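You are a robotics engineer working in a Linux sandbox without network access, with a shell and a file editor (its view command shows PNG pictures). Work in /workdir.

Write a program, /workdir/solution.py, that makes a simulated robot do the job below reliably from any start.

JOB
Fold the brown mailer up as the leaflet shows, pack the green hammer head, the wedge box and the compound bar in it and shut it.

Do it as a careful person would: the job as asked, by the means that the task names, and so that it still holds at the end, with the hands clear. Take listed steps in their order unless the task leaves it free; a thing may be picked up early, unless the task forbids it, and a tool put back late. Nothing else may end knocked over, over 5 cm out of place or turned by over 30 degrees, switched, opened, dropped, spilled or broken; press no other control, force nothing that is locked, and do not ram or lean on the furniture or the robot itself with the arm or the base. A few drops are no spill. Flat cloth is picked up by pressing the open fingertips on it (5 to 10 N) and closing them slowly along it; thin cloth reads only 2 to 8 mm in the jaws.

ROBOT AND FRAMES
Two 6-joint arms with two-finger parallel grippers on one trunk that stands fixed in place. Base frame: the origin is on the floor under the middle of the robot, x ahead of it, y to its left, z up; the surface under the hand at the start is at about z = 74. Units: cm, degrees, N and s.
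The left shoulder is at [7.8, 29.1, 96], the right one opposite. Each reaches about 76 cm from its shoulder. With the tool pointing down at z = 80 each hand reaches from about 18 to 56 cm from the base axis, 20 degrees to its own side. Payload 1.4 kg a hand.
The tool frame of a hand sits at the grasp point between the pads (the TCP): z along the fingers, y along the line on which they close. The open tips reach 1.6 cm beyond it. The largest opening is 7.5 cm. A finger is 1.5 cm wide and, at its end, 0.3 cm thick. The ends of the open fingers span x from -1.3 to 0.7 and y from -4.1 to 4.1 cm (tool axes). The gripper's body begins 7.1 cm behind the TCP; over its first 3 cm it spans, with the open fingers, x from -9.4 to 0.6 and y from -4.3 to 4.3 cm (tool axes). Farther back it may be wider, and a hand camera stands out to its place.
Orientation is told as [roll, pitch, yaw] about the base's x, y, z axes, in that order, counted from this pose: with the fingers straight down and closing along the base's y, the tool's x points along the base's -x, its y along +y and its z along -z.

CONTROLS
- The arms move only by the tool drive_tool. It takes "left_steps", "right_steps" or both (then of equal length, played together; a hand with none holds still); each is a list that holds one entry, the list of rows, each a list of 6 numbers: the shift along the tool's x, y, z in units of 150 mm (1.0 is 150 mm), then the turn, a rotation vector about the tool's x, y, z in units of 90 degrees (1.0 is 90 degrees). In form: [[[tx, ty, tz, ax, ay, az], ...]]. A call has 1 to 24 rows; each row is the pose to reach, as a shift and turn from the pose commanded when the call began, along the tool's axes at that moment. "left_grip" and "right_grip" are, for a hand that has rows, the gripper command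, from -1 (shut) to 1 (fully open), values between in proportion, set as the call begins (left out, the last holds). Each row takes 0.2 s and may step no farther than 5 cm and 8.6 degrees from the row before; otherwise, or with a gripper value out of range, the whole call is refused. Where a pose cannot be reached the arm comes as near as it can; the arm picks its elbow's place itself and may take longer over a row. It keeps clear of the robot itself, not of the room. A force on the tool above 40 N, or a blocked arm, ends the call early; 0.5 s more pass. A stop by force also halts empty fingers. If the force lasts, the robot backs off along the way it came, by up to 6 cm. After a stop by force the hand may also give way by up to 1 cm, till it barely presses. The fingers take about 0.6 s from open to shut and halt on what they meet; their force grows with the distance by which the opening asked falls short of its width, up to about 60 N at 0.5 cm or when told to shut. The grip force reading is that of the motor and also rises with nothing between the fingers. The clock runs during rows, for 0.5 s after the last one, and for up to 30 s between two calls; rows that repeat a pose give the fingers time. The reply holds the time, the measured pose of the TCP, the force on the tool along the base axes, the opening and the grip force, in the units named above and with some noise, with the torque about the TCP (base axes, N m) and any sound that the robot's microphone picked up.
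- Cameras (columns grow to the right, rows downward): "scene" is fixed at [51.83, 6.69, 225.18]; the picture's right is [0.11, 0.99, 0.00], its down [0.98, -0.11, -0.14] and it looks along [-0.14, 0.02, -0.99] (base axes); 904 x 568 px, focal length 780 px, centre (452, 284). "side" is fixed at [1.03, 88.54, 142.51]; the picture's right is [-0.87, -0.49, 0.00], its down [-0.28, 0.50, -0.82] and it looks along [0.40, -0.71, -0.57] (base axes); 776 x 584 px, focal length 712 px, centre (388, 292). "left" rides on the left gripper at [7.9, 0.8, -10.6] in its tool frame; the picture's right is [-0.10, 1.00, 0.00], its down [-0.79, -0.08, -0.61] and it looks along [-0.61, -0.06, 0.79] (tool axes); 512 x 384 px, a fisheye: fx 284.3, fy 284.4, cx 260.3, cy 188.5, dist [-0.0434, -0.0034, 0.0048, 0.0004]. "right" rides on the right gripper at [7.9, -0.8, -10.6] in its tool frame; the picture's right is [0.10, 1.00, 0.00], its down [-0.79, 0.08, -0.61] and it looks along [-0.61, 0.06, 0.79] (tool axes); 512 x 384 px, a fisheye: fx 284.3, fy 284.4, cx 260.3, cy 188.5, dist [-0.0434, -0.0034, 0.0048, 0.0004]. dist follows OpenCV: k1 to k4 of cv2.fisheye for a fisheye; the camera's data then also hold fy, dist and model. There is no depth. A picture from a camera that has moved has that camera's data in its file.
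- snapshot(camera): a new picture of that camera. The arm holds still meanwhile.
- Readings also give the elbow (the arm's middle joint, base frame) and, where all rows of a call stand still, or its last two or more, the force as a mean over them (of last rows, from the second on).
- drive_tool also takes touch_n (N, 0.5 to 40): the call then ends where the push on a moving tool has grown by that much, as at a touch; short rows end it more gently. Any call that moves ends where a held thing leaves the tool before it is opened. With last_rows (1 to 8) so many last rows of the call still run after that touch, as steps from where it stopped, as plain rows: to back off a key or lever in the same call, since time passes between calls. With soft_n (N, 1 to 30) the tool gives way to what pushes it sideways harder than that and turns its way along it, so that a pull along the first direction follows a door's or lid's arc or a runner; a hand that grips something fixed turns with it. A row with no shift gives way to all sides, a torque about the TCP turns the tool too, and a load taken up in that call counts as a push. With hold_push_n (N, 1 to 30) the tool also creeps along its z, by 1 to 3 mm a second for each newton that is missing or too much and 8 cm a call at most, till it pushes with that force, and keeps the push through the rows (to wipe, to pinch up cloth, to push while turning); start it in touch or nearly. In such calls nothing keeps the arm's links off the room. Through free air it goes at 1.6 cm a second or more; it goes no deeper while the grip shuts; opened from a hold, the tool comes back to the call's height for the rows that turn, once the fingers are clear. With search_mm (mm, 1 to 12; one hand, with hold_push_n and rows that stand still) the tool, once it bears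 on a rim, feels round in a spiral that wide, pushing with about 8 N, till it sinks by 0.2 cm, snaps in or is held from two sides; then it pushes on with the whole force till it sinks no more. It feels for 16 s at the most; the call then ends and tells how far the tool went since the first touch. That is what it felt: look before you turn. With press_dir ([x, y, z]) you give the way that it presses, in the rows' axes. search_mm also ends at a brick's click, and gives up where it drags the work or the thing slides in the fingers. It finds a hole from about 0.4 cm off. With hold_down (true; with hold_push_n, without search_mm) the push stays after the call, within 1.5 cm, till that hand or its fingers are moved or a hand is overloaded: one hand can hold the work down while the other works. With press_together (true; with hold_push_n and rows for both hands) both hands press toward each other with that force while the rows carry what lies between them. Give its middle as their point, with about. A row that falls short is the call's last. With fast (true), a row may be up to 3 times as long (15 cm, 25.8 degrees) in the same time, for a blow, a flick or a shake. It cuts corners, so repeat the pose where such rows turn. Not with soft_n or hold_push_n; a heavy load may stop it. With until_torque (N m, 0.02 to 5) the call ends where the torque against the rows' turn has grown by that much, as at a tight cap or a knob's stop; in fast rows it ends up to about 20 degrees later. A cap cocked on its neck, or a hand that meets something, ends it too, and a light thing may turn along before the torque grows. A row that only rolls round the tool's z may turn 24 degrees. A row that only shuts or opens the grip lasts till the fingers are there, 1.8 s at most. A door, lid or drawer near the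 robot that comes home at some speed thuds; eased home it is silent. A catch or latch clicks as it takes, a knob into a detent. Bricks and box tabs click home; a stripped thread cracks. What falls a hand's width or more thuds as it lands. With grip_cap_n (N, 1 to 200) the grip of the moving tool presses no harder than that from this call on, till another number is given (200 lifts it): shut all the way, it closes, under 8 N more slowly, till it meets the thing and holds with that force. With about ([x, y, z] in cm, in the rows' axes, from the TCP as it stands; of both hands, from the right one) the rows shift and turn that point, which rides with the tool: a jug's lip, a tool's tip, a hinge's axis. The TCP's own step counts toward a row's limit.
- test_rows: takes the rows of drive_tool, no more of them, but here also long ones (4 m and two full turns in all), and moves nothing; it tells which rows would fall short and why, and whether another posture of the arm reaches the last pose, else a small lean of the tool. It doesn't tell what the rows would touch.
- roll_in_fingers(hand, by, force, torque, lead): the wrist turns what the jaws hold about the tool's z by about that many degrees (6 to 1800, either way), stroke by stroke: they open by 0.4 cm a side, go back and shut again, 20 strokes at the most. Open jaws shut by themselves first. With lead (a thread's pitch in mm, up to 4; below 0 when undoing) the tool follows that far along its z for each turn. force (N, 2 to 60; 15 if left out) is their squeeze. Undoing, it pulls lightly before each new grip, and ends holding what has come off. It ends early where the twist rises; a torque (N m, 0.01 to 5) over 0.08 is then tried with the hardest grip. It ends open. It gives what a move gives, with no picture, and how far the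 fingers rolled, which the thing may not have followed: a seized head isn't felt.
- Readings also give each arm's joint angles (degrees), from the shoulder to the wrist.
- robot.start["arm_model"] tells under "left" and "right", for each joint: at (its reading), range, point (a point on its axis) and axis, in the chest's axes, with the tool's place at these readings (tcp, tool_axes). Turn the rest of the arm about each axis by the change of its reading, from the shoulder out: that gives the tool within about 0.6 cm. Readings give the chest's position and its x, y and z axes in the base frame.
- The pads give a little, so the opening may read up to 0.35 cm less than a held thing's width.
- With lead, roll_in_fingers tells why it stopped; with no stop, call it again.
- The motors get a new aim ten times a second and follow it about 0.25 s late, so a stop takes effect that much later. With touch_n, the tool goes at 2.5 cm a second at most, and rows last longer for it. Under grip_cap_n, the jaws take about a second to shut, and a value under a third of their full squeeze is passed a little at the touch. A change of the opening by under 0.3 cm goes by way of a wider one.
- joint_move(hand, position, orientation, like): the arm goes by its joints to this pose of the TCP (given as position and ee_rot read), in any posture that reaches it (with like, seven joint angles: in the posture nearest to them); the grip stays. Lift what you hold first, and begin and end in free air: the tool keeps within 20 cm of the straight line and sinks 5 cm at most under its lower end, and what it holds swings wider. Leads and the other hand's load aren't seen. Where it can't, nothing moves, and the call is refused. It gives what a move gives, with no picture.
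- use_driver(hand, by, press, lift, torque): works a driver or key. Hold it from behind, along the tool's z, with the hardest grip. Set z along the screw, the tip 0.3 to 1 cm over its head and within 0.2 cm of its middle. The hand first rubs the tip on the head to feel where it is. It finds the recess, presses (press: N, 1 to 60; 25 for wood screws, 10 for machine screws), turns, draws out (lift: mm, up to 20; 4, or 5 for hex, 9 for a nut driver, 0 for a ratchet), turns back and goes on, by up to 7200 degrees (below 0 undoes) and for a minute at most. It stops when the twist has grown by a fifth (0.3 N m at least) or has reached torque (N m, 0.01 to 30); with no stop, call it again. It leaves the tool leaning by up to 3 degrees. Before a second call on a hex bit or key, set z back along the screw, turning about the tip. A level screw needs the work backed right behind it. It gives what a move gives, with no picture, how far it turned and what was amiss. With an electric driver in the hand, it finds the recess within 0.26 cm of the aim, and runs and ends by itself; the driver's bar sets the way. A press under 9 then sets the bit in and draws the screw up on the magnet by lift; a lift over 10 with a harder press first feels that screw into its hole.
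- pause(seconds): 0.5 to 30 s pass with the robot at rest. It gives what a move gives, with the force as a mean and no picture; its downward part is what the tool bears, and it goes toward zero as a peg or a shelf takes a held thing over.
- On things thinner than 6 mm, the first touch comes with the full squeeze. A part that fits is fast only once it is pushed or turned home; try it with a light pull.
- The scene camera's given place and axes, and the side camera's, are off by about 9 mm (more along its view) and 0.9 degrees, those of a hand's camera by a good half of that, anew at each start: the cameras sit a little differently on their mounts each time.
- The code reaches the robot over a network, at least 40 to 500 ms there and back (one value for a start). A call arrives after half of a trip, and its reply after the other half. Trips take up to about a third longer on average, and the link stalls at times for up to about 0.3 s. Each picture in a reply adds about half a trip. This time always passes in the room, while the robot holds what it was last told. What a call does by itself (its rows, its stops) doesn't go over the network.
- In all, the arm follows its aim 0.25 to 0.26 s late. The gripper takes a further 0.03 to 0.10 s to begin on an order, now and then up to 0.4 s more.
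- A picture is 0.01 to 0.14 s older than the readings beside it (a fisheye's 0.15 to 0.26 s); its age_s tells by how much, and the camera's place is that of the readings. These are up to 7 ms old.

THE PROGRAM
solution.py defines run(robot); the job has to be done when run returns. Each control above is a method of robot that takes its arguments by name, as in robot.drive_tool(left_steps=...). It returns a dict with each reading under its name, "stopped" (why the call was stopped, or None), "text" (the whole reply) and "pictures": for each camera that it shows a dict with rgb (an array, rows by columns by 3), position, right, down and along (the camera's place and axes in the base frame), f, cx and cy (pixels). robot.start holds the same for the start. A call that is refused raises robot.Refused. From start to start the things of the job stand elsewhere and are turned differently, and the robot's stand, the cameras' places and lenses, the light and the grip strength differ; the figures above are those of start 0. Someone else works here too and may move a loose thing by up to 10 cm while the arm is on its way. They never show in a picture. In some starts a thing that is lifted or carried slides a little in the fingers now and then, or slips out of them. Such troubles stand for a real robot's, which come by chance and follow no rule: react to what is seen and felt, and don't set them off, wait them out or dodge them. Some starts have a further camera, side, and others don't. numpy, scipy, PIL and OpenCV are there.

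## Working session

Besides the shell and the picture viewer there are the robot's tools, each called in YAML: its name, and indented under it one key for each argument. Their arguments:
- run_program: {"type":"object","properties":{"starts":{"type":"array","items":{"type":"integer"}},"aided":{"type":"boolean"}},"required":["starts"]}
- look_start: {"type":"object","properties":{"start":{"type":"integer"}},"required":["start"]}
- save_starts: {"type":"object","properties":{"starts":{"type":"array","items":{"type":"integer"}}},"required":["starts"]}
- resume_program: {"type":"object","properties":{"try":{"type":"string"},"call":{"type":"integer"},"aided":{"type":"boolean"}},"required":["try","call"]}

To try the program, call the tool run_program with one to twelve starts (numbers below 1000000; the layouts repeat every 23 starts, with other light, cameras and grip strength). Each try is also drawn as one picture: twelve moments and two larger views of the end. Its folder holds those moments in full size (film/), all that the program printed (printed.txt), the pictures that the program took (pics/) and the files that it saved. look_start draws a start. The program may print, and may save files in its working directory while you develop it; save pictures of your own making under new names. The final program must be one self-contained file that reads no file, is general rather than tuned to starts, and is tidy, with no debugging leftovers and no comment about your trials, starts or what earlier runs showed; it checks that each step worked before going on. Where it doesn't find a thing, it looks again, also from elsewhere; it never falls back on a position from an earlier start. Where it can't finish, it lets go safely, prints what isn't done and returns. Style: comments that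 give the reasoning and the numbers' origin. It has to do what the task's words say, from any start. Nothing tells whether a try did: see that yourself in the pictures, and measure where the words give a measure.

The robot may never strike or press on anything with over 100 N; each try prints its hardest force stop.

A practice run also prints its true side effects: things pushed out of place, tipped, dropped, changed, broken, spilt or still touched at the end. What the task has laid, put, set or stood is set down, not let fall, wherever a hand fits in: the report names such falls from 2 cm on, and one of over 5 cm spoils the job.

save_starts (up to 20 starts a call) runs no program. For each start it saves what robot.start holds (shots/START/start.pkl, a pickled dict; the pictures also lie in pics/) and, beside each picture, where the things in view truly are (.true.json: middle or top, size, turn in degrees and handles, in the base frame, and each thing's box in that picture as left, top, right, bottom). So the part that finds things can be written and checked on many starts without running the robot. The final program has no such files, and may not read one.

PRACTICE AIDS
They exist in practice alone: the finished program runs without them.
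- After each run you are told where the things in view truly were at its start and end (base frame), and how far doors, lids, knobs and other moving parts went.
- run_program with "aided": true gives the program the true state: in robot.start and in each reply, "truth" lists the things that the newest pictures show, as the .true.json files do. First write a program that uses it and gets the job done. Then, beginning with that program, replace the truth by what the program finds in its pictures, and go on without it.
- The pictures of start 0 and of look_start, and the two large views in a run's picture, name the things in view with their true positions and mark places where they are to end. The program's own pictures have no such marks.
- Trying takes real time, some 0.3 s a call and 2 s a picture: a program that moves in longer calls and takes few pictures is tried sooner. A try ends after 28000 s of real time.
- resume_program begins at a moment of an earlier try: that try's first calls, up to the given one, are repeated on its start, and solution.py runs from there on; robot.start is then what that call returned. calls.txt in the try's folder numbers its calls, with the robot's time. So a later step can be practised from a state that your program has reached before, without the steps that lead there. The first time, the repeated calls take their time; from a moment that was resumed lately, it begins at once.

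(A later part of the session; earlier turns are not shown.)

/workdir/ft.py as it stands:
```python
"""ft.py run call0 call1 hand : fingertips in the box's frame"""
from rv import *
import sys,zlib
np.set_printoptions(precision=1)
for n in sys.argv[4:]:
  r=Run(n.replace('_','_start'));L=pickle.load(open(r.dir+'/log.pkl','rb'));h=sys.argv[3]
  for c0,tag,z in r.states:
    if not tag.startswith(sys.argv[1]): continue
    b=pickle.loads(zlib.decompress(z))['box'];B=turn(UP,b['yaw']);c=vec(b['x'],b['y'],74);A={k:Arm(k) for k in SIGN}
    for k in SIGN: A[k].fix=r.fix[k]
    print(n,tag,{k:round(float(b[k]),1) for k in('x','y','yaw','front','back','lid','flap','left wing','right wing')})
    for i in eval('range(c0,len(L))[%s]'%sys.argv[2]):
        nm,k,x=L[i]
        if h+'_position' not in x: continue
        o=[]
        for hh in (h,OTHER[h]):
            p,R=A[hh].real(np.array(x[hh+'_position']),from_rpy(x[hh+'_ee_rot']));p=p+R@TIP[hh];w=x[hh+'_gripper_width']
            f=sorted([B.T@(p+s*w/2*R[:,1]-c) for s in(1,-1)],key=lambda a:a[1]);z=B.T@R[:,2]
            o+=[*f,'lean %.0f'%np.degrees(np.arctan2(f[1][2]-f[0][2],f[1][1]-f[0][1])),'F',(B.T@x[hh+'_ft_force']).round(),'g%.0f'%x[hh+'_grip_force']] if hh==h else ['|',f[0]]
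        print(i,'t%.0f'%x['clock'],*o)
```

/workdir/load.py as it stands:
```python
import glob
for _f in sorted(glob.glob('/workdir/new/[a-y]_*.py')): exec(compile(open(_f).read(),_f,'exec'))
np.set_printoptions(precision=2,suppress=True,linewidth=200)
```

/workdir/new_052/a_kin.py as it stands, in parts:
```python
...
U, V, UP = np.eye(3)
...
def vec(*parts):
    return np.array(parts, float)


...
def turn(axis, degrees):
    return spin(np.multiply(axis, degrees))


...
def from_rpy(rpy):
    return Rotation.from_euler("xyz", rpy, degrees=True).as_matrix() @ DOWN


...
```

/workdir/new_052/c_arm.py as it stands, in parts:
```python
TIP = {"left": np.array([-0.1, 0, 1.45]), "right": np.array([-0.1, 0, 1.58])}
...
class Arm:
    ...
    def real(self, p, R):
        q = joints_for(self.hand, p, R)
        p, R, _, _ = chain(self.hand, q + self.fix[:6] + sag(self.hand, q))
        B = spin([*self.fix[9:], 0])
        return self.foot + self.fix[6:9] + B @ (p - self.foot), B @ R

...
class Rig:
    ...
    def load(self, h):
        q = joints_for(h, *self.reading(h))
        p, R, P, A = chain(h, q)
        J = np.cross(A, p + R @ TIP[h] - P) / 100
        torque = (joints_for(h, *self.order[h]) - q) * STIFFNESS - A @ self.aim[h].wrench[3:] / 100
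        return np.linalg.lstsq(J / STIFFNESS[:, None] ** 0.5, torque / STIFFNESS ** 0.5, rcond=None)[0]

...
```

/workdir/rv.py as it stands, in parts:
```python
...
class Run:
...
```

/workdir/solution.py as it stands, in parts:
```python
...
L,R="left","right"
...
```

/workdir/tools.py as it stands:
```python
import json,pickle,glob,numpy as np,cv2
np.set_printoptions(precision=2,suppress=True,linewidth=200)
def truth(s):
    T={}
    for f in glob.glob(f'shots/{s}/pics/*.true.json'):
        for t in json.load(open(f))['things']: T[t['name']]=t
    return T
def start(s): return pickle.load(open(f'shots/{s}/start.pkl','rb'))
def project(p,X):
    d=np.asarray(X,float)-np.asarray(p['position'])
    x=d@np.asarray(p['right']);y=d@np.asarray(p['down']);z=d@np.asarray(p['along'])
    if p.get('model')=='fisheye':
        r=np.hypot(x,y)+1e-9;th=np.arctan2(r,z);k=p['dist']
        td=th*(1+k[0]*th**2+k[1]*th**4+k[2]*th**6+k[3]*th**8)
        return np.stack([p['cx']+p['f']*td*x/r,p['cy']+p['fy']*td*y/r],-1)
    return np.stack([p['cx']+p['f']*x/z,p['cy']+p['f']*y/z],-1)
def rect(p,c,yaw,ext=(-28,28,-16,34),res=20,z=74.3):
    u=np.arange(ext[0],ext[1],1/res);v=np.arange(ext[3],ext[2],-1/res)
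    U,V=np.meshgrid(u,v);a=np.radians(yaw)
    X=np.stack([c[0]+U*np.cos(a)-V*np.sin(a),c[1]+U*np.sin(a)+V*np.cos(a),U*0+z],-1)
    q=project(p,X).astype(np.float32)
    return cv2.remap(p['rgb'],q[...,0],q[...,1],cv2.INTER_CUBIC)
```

View /workdir/v/a.png

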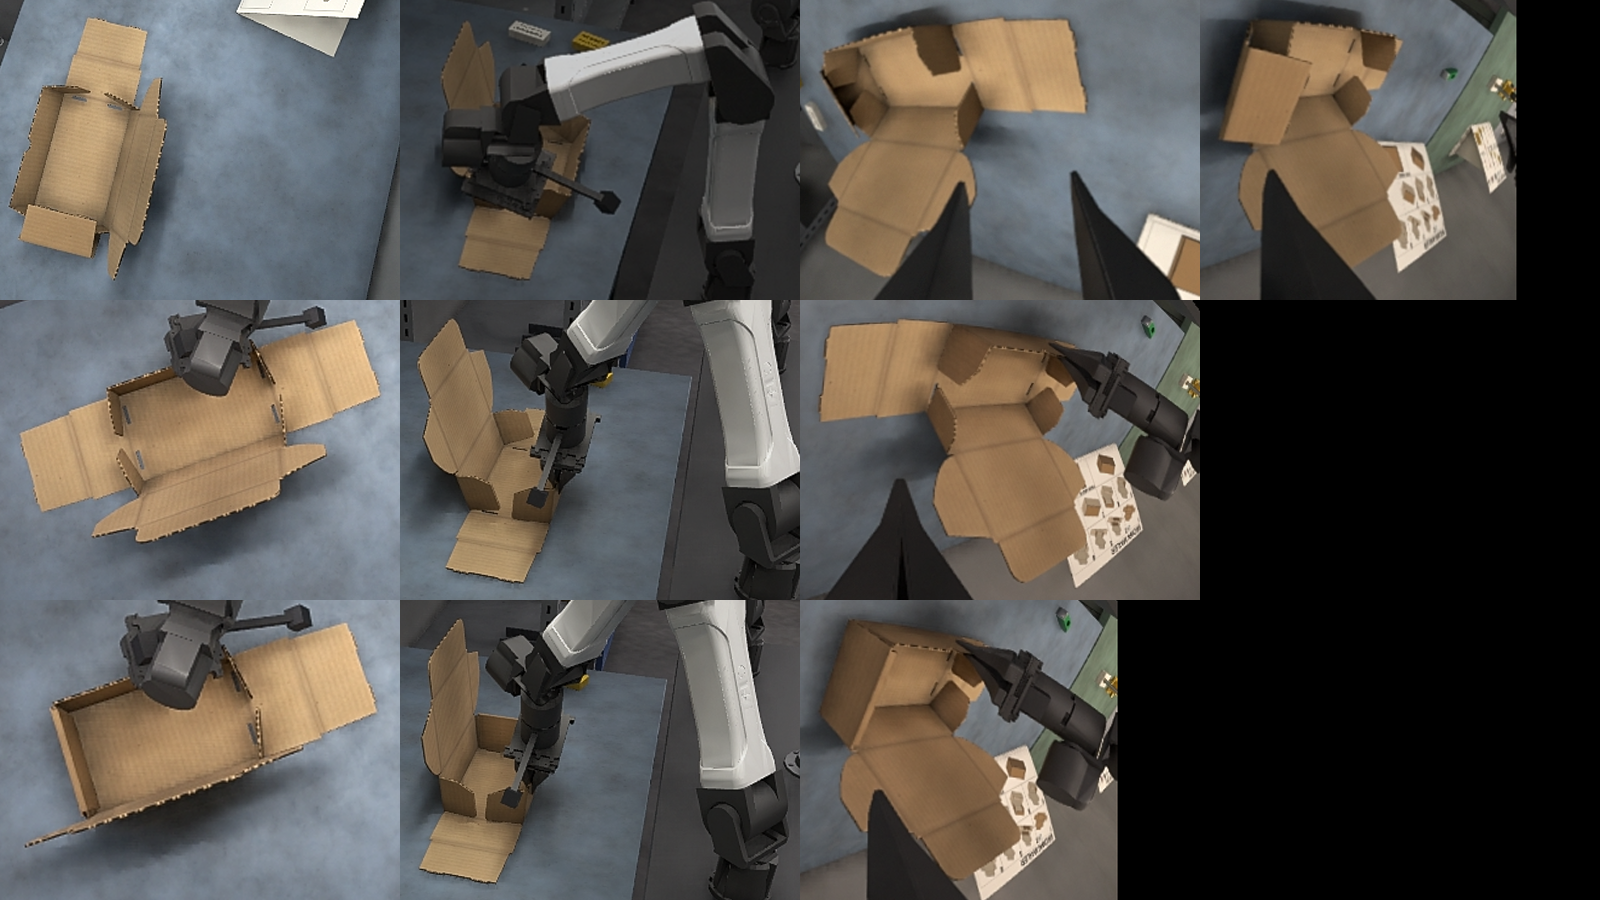

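```bash
cd /workdir; sed -n '/bend_flap/,$p' runs/055_start5/notes.txt | cut -c1-130 | head -32; for s in 6 7 8 9 11; do echo -n "$s "; sed -n '/bend_flap/,$p' runs/055_start$s/notes.txt | grep -E '^  s[0-9]|SEE' | sed 's/| t[0-9]* //; s/  */ /g' | tr -d '\n'; echo; done; python3 ft.py shut 4:22 right 055_5 | head -19
```

```text
#637 bend_flap right
  SEE 84 0.95 | t672 38.3 -0.3 -91 fr=87
  flap [-0.1 -0.2 -0.1] 0.21 | t679 
  SEE 85 0.98 | t689 38.3 -0.3 -91 fl=36 Rg=89
#655 shut
  s1 [0.1 0.9 0.2] 7.21 | t702 
  s1 [0.2 1.4 0.5] 5.42 | t703 
  s2 [-0.   0.8  0.8] 5.45 | t706 
  s3 [-0.1  0.5  0.2] 6.02 | t712 
  s4 [-0.4  0.9  1.5] 6.01 | t713 
  s5 [-0.3  0.2 -0.3] 7.43 | t715 
  SEE 86 0.97 | t721 38.5 -0.5 -90 fr=90 ba=91 li=50 fl=45
#683 close
#683 shut
  s1 [-0.  -0.4 -0.1] 7.2 | t732 
  s1 [-0.3 -1.1 -0.4] 5.38 | t734 
  s2 [-0.3 -0.7 -0.3] 5.39 | t736 
  s3 [-0.1 -0.1  0.1] 6.02 | t741 
  s4 [-0.6  0.9  1.5] 6.0 | t742 
  s5 [-0.5  0.2 -0.3] 7.46 | t744 
  SEE 87 0.98 | t750 39.6 -0.1 -81 li=53
#711 close
#711 shut
  s1 [-0.1 -0.2  0.2] 7.22 | t761 
  s1 [-0.5 -1.5 -0.7] 5.41 | t763 
  s2 [-0.4 -0.9 -0.5] 5.41 | t765 
  s3 [ 0.  -0.4 -0.2] 6.03 | t770 
  s4 [-0.4  0.9  1.5] 6.03 | t771 
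  s5 [-0.3  0.2 -0.3] 7.47 | t773 
  SEE 88 0.97 | t779 40.6 0.4 -72
#739 close
#739 shut
6  SEE 75 0.94 39.5 -0.2 -92 SEE 76 0.95 39.6 -0.2 -92 Rg=94 s1 [0.1 0.3 0.1] 7.16  s1 [0.2 0.8 0.4] 5.41  s2 [-0.1 0.1 0.5] 5.42  s3 [-0.2 -0.8 -0.2] 5.8  s4 [-0.3 0.2 0.7] 6.07  s5 [-0.3 -0.3 0.3] 7.49  SEE 77 0.97 39 -0.2 -93 ba=91 li=91 fl=88
7  SEE 76 0.87 38.6 0.1 -90 SEE 77 0.92 38.6 0.1 -90 Rg=93 s1 [-0. 0.4 0.2] 7.18  s1 [0. 0.6 0.5] 5.43  s2 [-0.2 0.2 0.5] 5.45  SEE 78 0.96 38.4 0 -90 fl=67 s1 [-0.2 -0.3 0. ] 7.2  s1 [-0.4 -1.2 0. ] 5.44  s2 [-0.4 -0.8 0.3] 5.45  s3 [-0.2 -0.6 0.1] 6.0  s4 [-0.8 0.4 1.5] 5.97  s5 [-0.8 0.1 0.4] 7.44  SEE 79 0.95 38.9 -0.3 -86 ba=91 li=91 fl=88
8  SEE 80 0.91 40.2 -0.3 -92 SEE 81 0.96 40.2 -0.3 -92 fl=38 Rg=94 s1 [-0. 0.4 0.3] 7.22  s1 [0. 0.8 0.7] 5.43  s2 [-0.1 0.5 0.4] 5.37  s3 [-0.3 -0. 0.3] 5.99  s4 [-0.4 0.9 1.6] 6.01  s5 [-0.6 0.3 0.6] 7.49  SEE 82 0.98 40.2 -0.4 -92 ba=91 li=91 fl=88
9  SEE 82 0.94 39.2 -0.3 -90 SEE 83 0.97 39.2 -0.3 -90 Rg=94 s1 [0. 0.2 0.1] 7.17  s1 [0.1 0.7 0.5] 5.4  s2 [-0.1 0.2 0.5] 5.4  s3 [-0.2 -0.3 0.2] 5.99  s4 [-0.4 0.7 1.6] 5.99  s5 [-0.6 0.1 0.4] 7.43  SEE 84 0.98 39 -0.4 -91 ba=91 li=91 fl=88
11  SEE 74 0.89 39.2 -0.3 -91 SEE 75 0.9 39.2 -0.3 -91 Rg=94 s1 [0. 0.2 0.2] 7.23  s1 [0. 0.5 0.5] 5.4  s2 [-0.1 -0.1 0.2] 5.44  s3 [-0.1 -0.4 0. ] 6.0  s4 [-0.3 0.4 1.3] 6.01  s5 [-0.6 -0. 0.4] 7.46  SEE 76 0.96 39.1 -0.4 -91 li=91
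055_5 shut {'x': 38.9, 'y': -0.2, 'yaw': -91.1, 'front': 87.2, 'back': 85.6, 'lid': 0.7, 'flap': 35.5, 'left wing': 97.7, 'right wing': 90.1}
659 t699 [-0.2 -0.8 21.1] [-0.2  6.3 21.1] lean 0 F [ 2. -3. -0.] g0 | [-7.   8.   5.9]
660 t700 [-0.2 -2.3 19.2] [-0.2  4.9 19.3] lean 0 F [-3.  5.  4.] g0 | [-7.   8.   5.9]
661 t701 [-0.1 -2.9 17.9] [-0.1  4.3 18. ] lean 0 F [-3.  3.  5.] g1 | [-7.   8.   5.9]
662 t702 [-0.1 -3.4 16.5] [-0.2  3.8 16.2] lean -2 F [ 2. -5.  2.] g1 | [-7.   7.9  5.9]
663 t703 [-0.1 -3.7 15.4] [-0.2  1.8 15.1] lean -3 F [-0. -2.  4.] g1 | [-7.   7.9  5.9]
664 t704 [-0.1 -3.6 15.4] [-0.1  1.8 15.2] lean -3 F [-0. -3.  3.] g1 | [-3.2  6.9  4.9]
665 t705 [ 0.1 -4.6 14. ] [ 0.   0.8 13.7] lean -3 F [-2. -1.  4.] g1 | [-3.2  6.8  4.9]
666 t706 [ 0.1 -4.7 12.4] [ 0.   0.7 12.6] lean 2 F [-1. -1.  4.] g2 | [-3.2  6.9  4.9]
667 t707 [ 0.1 -4.8 12.4] [ 0.   0.7 12.6] lean 2 F [-1. -1.  3.] g2 | [-3.1  6.8  4.9]
668 t708 [ 0.2 -5.3 11.5] [ 0.1  0.8 11.7] lean 1 F [-2.  2.  4.] g2 | [-3.1  6.8  4.9]
669 t709 [ 0.1 -5.7 10.2] [ 0.1  0.3 11. ] lean 8 F [-2. -0.  4.] g2 | [-3.1  6.8  4.9]
670 t710 [ 0.1 -5.9  9.3] [ 0.1 -0.  10.6] lean 13 F [-3. -1.  4.] g1 | [-3.1  6.8  4.9]
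671 t711 [ 0.1 -6.2  8.3] [ 0.  -0.5 10.2] lean 18 F [-2. -3.  4.] g1 | [-3.1  6.8  4.9]
672 t712 [ 0.1 -6.2  7.5] [ 0.1 -0.7  9.8] lean 23 F [-3. -3.  3.] g2 | [-3.1  6.8  4.9]
673 t713 [ 0.4 -6.9  7.2] [ 0.3 -0.9  7.6] lean 4 F [-0. -1.  2.] g1 | [-3.1  7.1  4.9]
674 t715 [ 0.3 -8.   9. ] [ 0.3 -0.7  7.5] lean -12 F [ 1. -2. 13.] g0 | [-3.1  7.1  4.9]
675 t716 [-0.  -7.6 13.4] [-0.  -0.2 11.9] lean -12 F [-0. -1. -2.] g0 | [-3.1  7.1  4.9]
676 t718 [-0.1 -7.6 13.4] [-0.  -0.3 11.8] lean -12 F [-0.  1. -0.] g0 | [-18.9   8.5   9.3]Exception ignored on flushing sys.stdout:
BrokenPipeError: [Errno 32] Broken pipe
```

```bash
cd /workdir; cat > t2.py <<'EOF'
from rv import *
import sys,zlib
for n in sys.argv[1:]:
 for d in sorted(glob.glob('runs/'+n.replace('_','_start'))):
  r=Run(d[5:]);L=pickle.load(open(r.dir+'/log.pkl','rb'));h='right'
  for c0,tag,z in (r.states or [(0,'shut',[s for s in Run('053_start19').states if s[1]=='shut'][0][2])]):
    if tag!='shut': continue
    b=pickle.loads(zlib.decompress(z))['box'];B=turn(UP,b['yaw']);c=vec(b['x'],b['y'],74);A=Arm(h);A.fix=r.fix[h];o=[]
    for nm,k,x in L[c0+6:c0+45]:
        if 'right_steps' not in k: continue
        p,R=A.real(np.array(x[h+'_position']),from_rpy(x[h+'_ee_rot']));p=p+R@TIP[h];w=x[h+'_gripper_width']
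        if w>7.35: break
        f,k=sorted([B.T@(p+s*w/2*R[:,1]-c)-(0,6.15,6.85) for s in(1,-1)],key=lambda a:a[1])
        lid=np.degrees(np.arctan2(-k[1],k[2]));dd=turn(U,-lid)@f-12*UP;o.append('%.0f/%.0f/%.1f'%(lid,np.degrees(np.arctan2(-dd[1],dd[2])),norm(dd[1:])))
    print(d[5:],*o[1:10])
EOF
python3 t2.py '053_*' '054_*' '055_*'
```

```text
053_start0 9/100/7.2 19/97/5.2 27/102/4.9 39/102/4.5 42/104/4.9 50/109/4.7 54/108/4.9 59/109/5.0 65/108/5.0
053_start19 10/98/7.2 23/96/5.0 30/101/4.8 34/110/5.0 37/113/5.5 44/114/5.5 49/112/5.5 54/115/5.7 60/113/5.6
053_start4 10/98/7.1 24/95/4.9 31/99/4.7 37/102/4.7 41/104/5.2 47/111/5.0 51/112/5.2 57/112/5.3 63/111/5.2
054_start19 10/98/7.2 24/97/4.9 30/101/4.7 36/107/4.8 39/108/5.2 47/112/5.2 52/109/5.1 57/112/5.3 61/111/5.2
055_start11 10/98/7.2 23/98/5.0 30/101/4.7 36/105/4.8 40/106/5.2 48/111/5.1 53/110/5.0 57/109/5.1 62/109/5.1
055_start5 14/93/6.9 28/88/4.6 38/86/4.1 44/97/4.1 48/95/4.1 55/96/4.1 59/96/4.2 64/94/4.2 67/95/4.3
055_start5 46/96/5.4 42/110/5.4 42/111/5.4 44/111/5.2 42/112/5.7 43/112/5.5 52/110/5.1 58/106/4.9 63/105/4.8
055_start5 49/92/5.1 39/113/5.6 40/114/5.7 42/113/5.5 41/113/5.8 42/113/5.7 49/113/5.4 56/109/5.2 60/108/5.2
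055_start5 47/94/5.3 38/114/5.8 38/115/5.8 40/114/5.6 39/115/6.0 39/114/6.0 47/114/5.6 53/111/5.5 58/111/5.5
055_start5 43/96/5.6 36/115/5.8 37/115/5.8 40/115/5.6 38/115/6.1 39/115/6.0 47/114/5.6 53/112/5.6 57/112/5.6
055_start6 11/96/7.0 24/94/4.9 32/97/4.5 38/105/4.6 41/107/5.2 48/112/4.9 50/113/5.2 54/112/5.5 59/114/5.3
055_start7 11/97/7.1 23/96/4.9 33/98/4.5 39/103/4.6 42/103/5.1 49/110/4.9 49/110/4.9
055_start7 14/101/7.1 18/111/5.6 18/114/5.7 31/114/5.4 31/117/6.1 41/116/5.7 49/111/5.3 56/111/5.3 61/111/5.2
055_start8 11/98/7.1 25/96/4.8 34/96/4.4 40/99/4.3 44/102/4.6 51/106/4.6 56/104/4.6 61/104/4.6 65/103/4.6
055_start9 10/97/7.1 24/96/4.9 32/97/4.6 39/104/4.5 41/107/4.9 50/110/4.9 53/109/4.9 60/107/4.9 64/108/4.9
```

```bash
cd /workdir; ls; wc -l new/*.py; cat mk.py; cat dev2.py
```

```text
cal1.pkl
cal1.py
cal2.py
cal3.py
cal4.pkl
cal4.py
dev2.py
dry.py
dry2.py
e4.py
ed.py
ev.py
fake.py
fit.py
ft.py
kin2.py
lg.py
load.py
mk.py
mk0.py
mont.py
new
new_050
new_052
old
pics
plan.py
q1.py
q10.py
q11.py
q2.py
q3.py
q4.py
q5.py
q6.py
q7.py
q8.py
q9.py
runs
rv.py
selfmodel.pkl
shots
show.py
sm.py
solution.py
src
start0
t.py
t2.py
tools.py
twin.py
v
  132 new/a_kin.py
   49 new/b_body.py
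  162 new/c_arm.py
   85 new/d_card.py
  194 new/e_view.py
  172 new/f_eyes.py
  237 new/g_layout.py
  578 new/h_fold.py
 1609 total
"""mk.py CLASS body [run call]"""
import sys,glob,pickle,base64
st=''
if len(sys.argv)>3:
    S=pickle.load(open(glob.glob('runs/'+sys.argv[3])[0]+'/shots.pkl','rb'))['states'];st='STATE=%r\n'%base64.b64encode([z for n,t,z in S if n==int(sys.argv[4])][-1])
open('solution.py','w').write(''.join(open(f).read() for f in sorted(glob.glob('new/[a-y]_*.py')))+'\nBASE=%s\n'%sys.argv[1]+open('dev2.py').read()+st+'\nL,R="left","right"\ndef exp(d):\n    %s\n'%sys.argv[2])


import pickle, traceback, zlib, base64
np.set_printoptions(precision=1, suppress=True, linewidth=200, legacy='1.25')
NOTES = ['']; _print = print
LONG = {'front wall': 'front', 'back wall': 'back', 'lid': 'lid', 'tuck flap': 'flap'}
for _s in SIGN:
    LONG.update({f'{_s} {a}': f'{_s} {b}' for a, b in (('front ear', 'front ear'), ('back ear', 'back ear'), ('outer wall', 'wall'), ('wall top', 'rim'), ('inner wall', 'liner'), ('lid wing', 'wing'))})
def brief(n): return n[:2] if ' ' not in n else n[0].upper() + {'wall': 'w', 'rim': 'r', 'liner': 'l', 'wing': 'g', 'front ear': 'fe', 'back ear': 'be'}[n.split(' ', 1)[1]]
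class Spy:
    def __init__(s, robot): s.r = robot; s.start = robot.start; s.Refused = robot.Refused; s.log = []; s.true = dict(FLAT); s.items = {}; s.pics = []; s.fresh = set()
    def __getattr__(s, name):
        def f(**kw):
            try: r = getattr(s.r, name)(**kw)
            except s.Refused as e: print('   REFUSED', name, str(e)[:200]); raise
            s.log.append((name, kw, {k: v for k, v in r.items() if k != 'pictures'}))
            for l in r['text'].split('\n'):
                if l and not l.startswith(('left_', 'right_', 'chest', 'clock', 'taken')) and 'joints allow' not in l and 'stops so far' not in l: print('   >>', l[:160])
            if name == 'snapshot':
                s.pics.append(r['pictures'][kw['camera']])
                for t in r.get('truth', ()):
                    if t['name'] == 'brown mailer': s.true.update(x=t['centre'][0], y=t['centre'][1], z=t['centre'][2] - 74.1, yaw=t['yaw'], tilt=t['tilt']); s.fresh.add('x')
                    elif 'mailer' not in t['name']: s.items[t['name']] = (*t['centre'], t['yaw'], t['tilt'])
                    elif 'now' in t and t['name'][13:] in LONG: s.true[LONG[t['name'][13:]]] = t['now']; s.fresh.add(LONG[t['name'][13:]])
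            return r
        return f
class Dev(BASE):
    def __init__(s, robot):
        if STATE:
            Rig.__init__(s, robot); s.__dict__.update(pickle.loads(zlib.decompress(base64.b64decode(STATE)))); s.aim = {h: Way(*w) for h, w in s.aim.items()}; robot.true.update(s.truth0)
            for h in SIGN: s.arm[h].fix = s.fix[h]
        else: super().__init__(robot)
        s.shots = []; s.shown = {}; s.states = []
    def shoot(s, *cameras):
        s.robot.fresh = set(); views = super().shoot(*cameras)
        pics = [{**p, 'rgb': cv2.imencode('.png', np.asarray(p['rgb'], np.uint8))[1]} for p in s.robot.pics[-len(cameras):]] if KEEP else [{**p, 'rgb': None} for p in s.robot.pics[-len(cameras):]]
        s.robot.pics = []
        s.shots.append(dict(tag='/'.join(f.name for f in traceback.extract_stack()[-5:-1]), clock=s.last['clock'], call=len(s.robot.log), cams=cameras, pics=pics, poses=[(v.place, v.axes, v.cast) for v in views],
                            balls=np.vstack([s.balls(h) for h in SIGN]), box=dict(s.box), true=dict(s.robot.true), fresh=s.robot.fresh, items=dict(s.robot.items)))
        return views
    def gauge(s):
        T = s.robot.true; G = s.G; p = G[0] + turn(UP, G[2]) @ (vec(T['x'], T['y'], 0) - G[1])
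        return {**{k: T[k] for k in NAMES[1:]}, 'x': p[0], 'y': p[1], 'yaw': T['yaw'] + G[2]}
    def calibrate(s, leans):
        super().calibrate(leans); T = s.robot.true
        s.turns = getattr(s, 'turns', []) + [wrap(s.box['yaw'] - T['yaw'])]
        s.G = s.centre, vec(T['x'], T['y'], 0), np.mean(s.turns)
    def see(s, *a):
        before, unsure = dict(s.box), dict(s.unsure)
        try: super().see(*a)
        finally: g = s.gauge(); s.shots[-1].update(box=before, unsure=unsure, gauge=g, seen=dict(s.box), used=1, fast=dict(s.fast))
        s.note('SEE', len(s.shots) - 1, s.cost, *['!%s %.1f' % (brief(k), s.box[k]) for k in g if (k in POSE or k in s.robot.fresh) and abs(wrap(s.box[k] - g[k])) > {'x': .5, 'y': .5, 'yaw': 2}.get(k, 5)])
    def note(s, *a):
        if a[-1] in ('left', 'right') if isinstance(a[-1], str) else 0: a = *a[:-1], s.lag(a[-1]), s.opening(a[-1])
        T = s.robot.true; ch = {k: T[k] for k in NAMES[1:] if abs(T[k] - s.shown.get(k, 0)) > 2}; s.shown.update(ch)
        print(' ', *[round(float(x), 2) if isinstance(x, (float, np.floating)) else x for x in a], '| t%.0f' % s.last['clock'], '%g %g %g' % (T['x'], T['y'], T['yaw']) * (a[0] in ('SEE', 'stroke')), *['%s=%.0f' % (brief(k), v) for k, v in ch.items()])
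    def keep(s, tag):
        d = {k: v for k, v in s.__dict__.items() if k not in ('robot', 'last', 'shots', 'states', 'shown')}
        d.update(aim={h: tuple(w) for h, w in s.aim.items()}, sightings=[], arm=None, fix={h: s.arm[h].fix for h in SIGN}, truth0=dict(s.robot.true)); del d['arm']
        s.states.append((len(s.robot.log), tag, zlib.compress(pickle.dumps(d)))); print('#%d' % len(s.robot.log), tag)
    def attempt(s, action, *a):
        s.keep(' '.join([action.__name__, *map(str, a)])); return super().attempt(action, *a)
    def save(s):
        pickle.dump(dict(shots=s.shots, states=s.states, **{k: getattr(s, k, None) for k in ('placings', 'trusted', 'mount', 'cast', 'obstacles', 'brink', 'free', 'edge', 'things')}, fix={h: s.arm[h].fix for h in SIGN}), open('shots.pkl', 'wb'))
KEEP = False; VISION = False; STATE = None
def run(robot):
    global print
    print = lambda *a: NOTES.append(' '.join(map(str, a)))
    spy = Spy(robot); d = Dev(spy)
    try: exp(d)
    except Exception as e: print('FAIL', getattr(d, 'goal', 0), repr(e)[:200], [(f.name, f.lineno) for f in traceback.extract_tb(e.__traceback__)][2:])
    finally: open('notes.txt', 'w').write('\n'.join(NOTES) + '\n'); _print(NOTES[-1]); d.save(); pickle.dump(spy.log, open('log.pkl', 'wb'))
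def peek(d):
    note = d.note
    def f(*a): d.shoot(*d.fixed); note(*a)
    d.note = f
```

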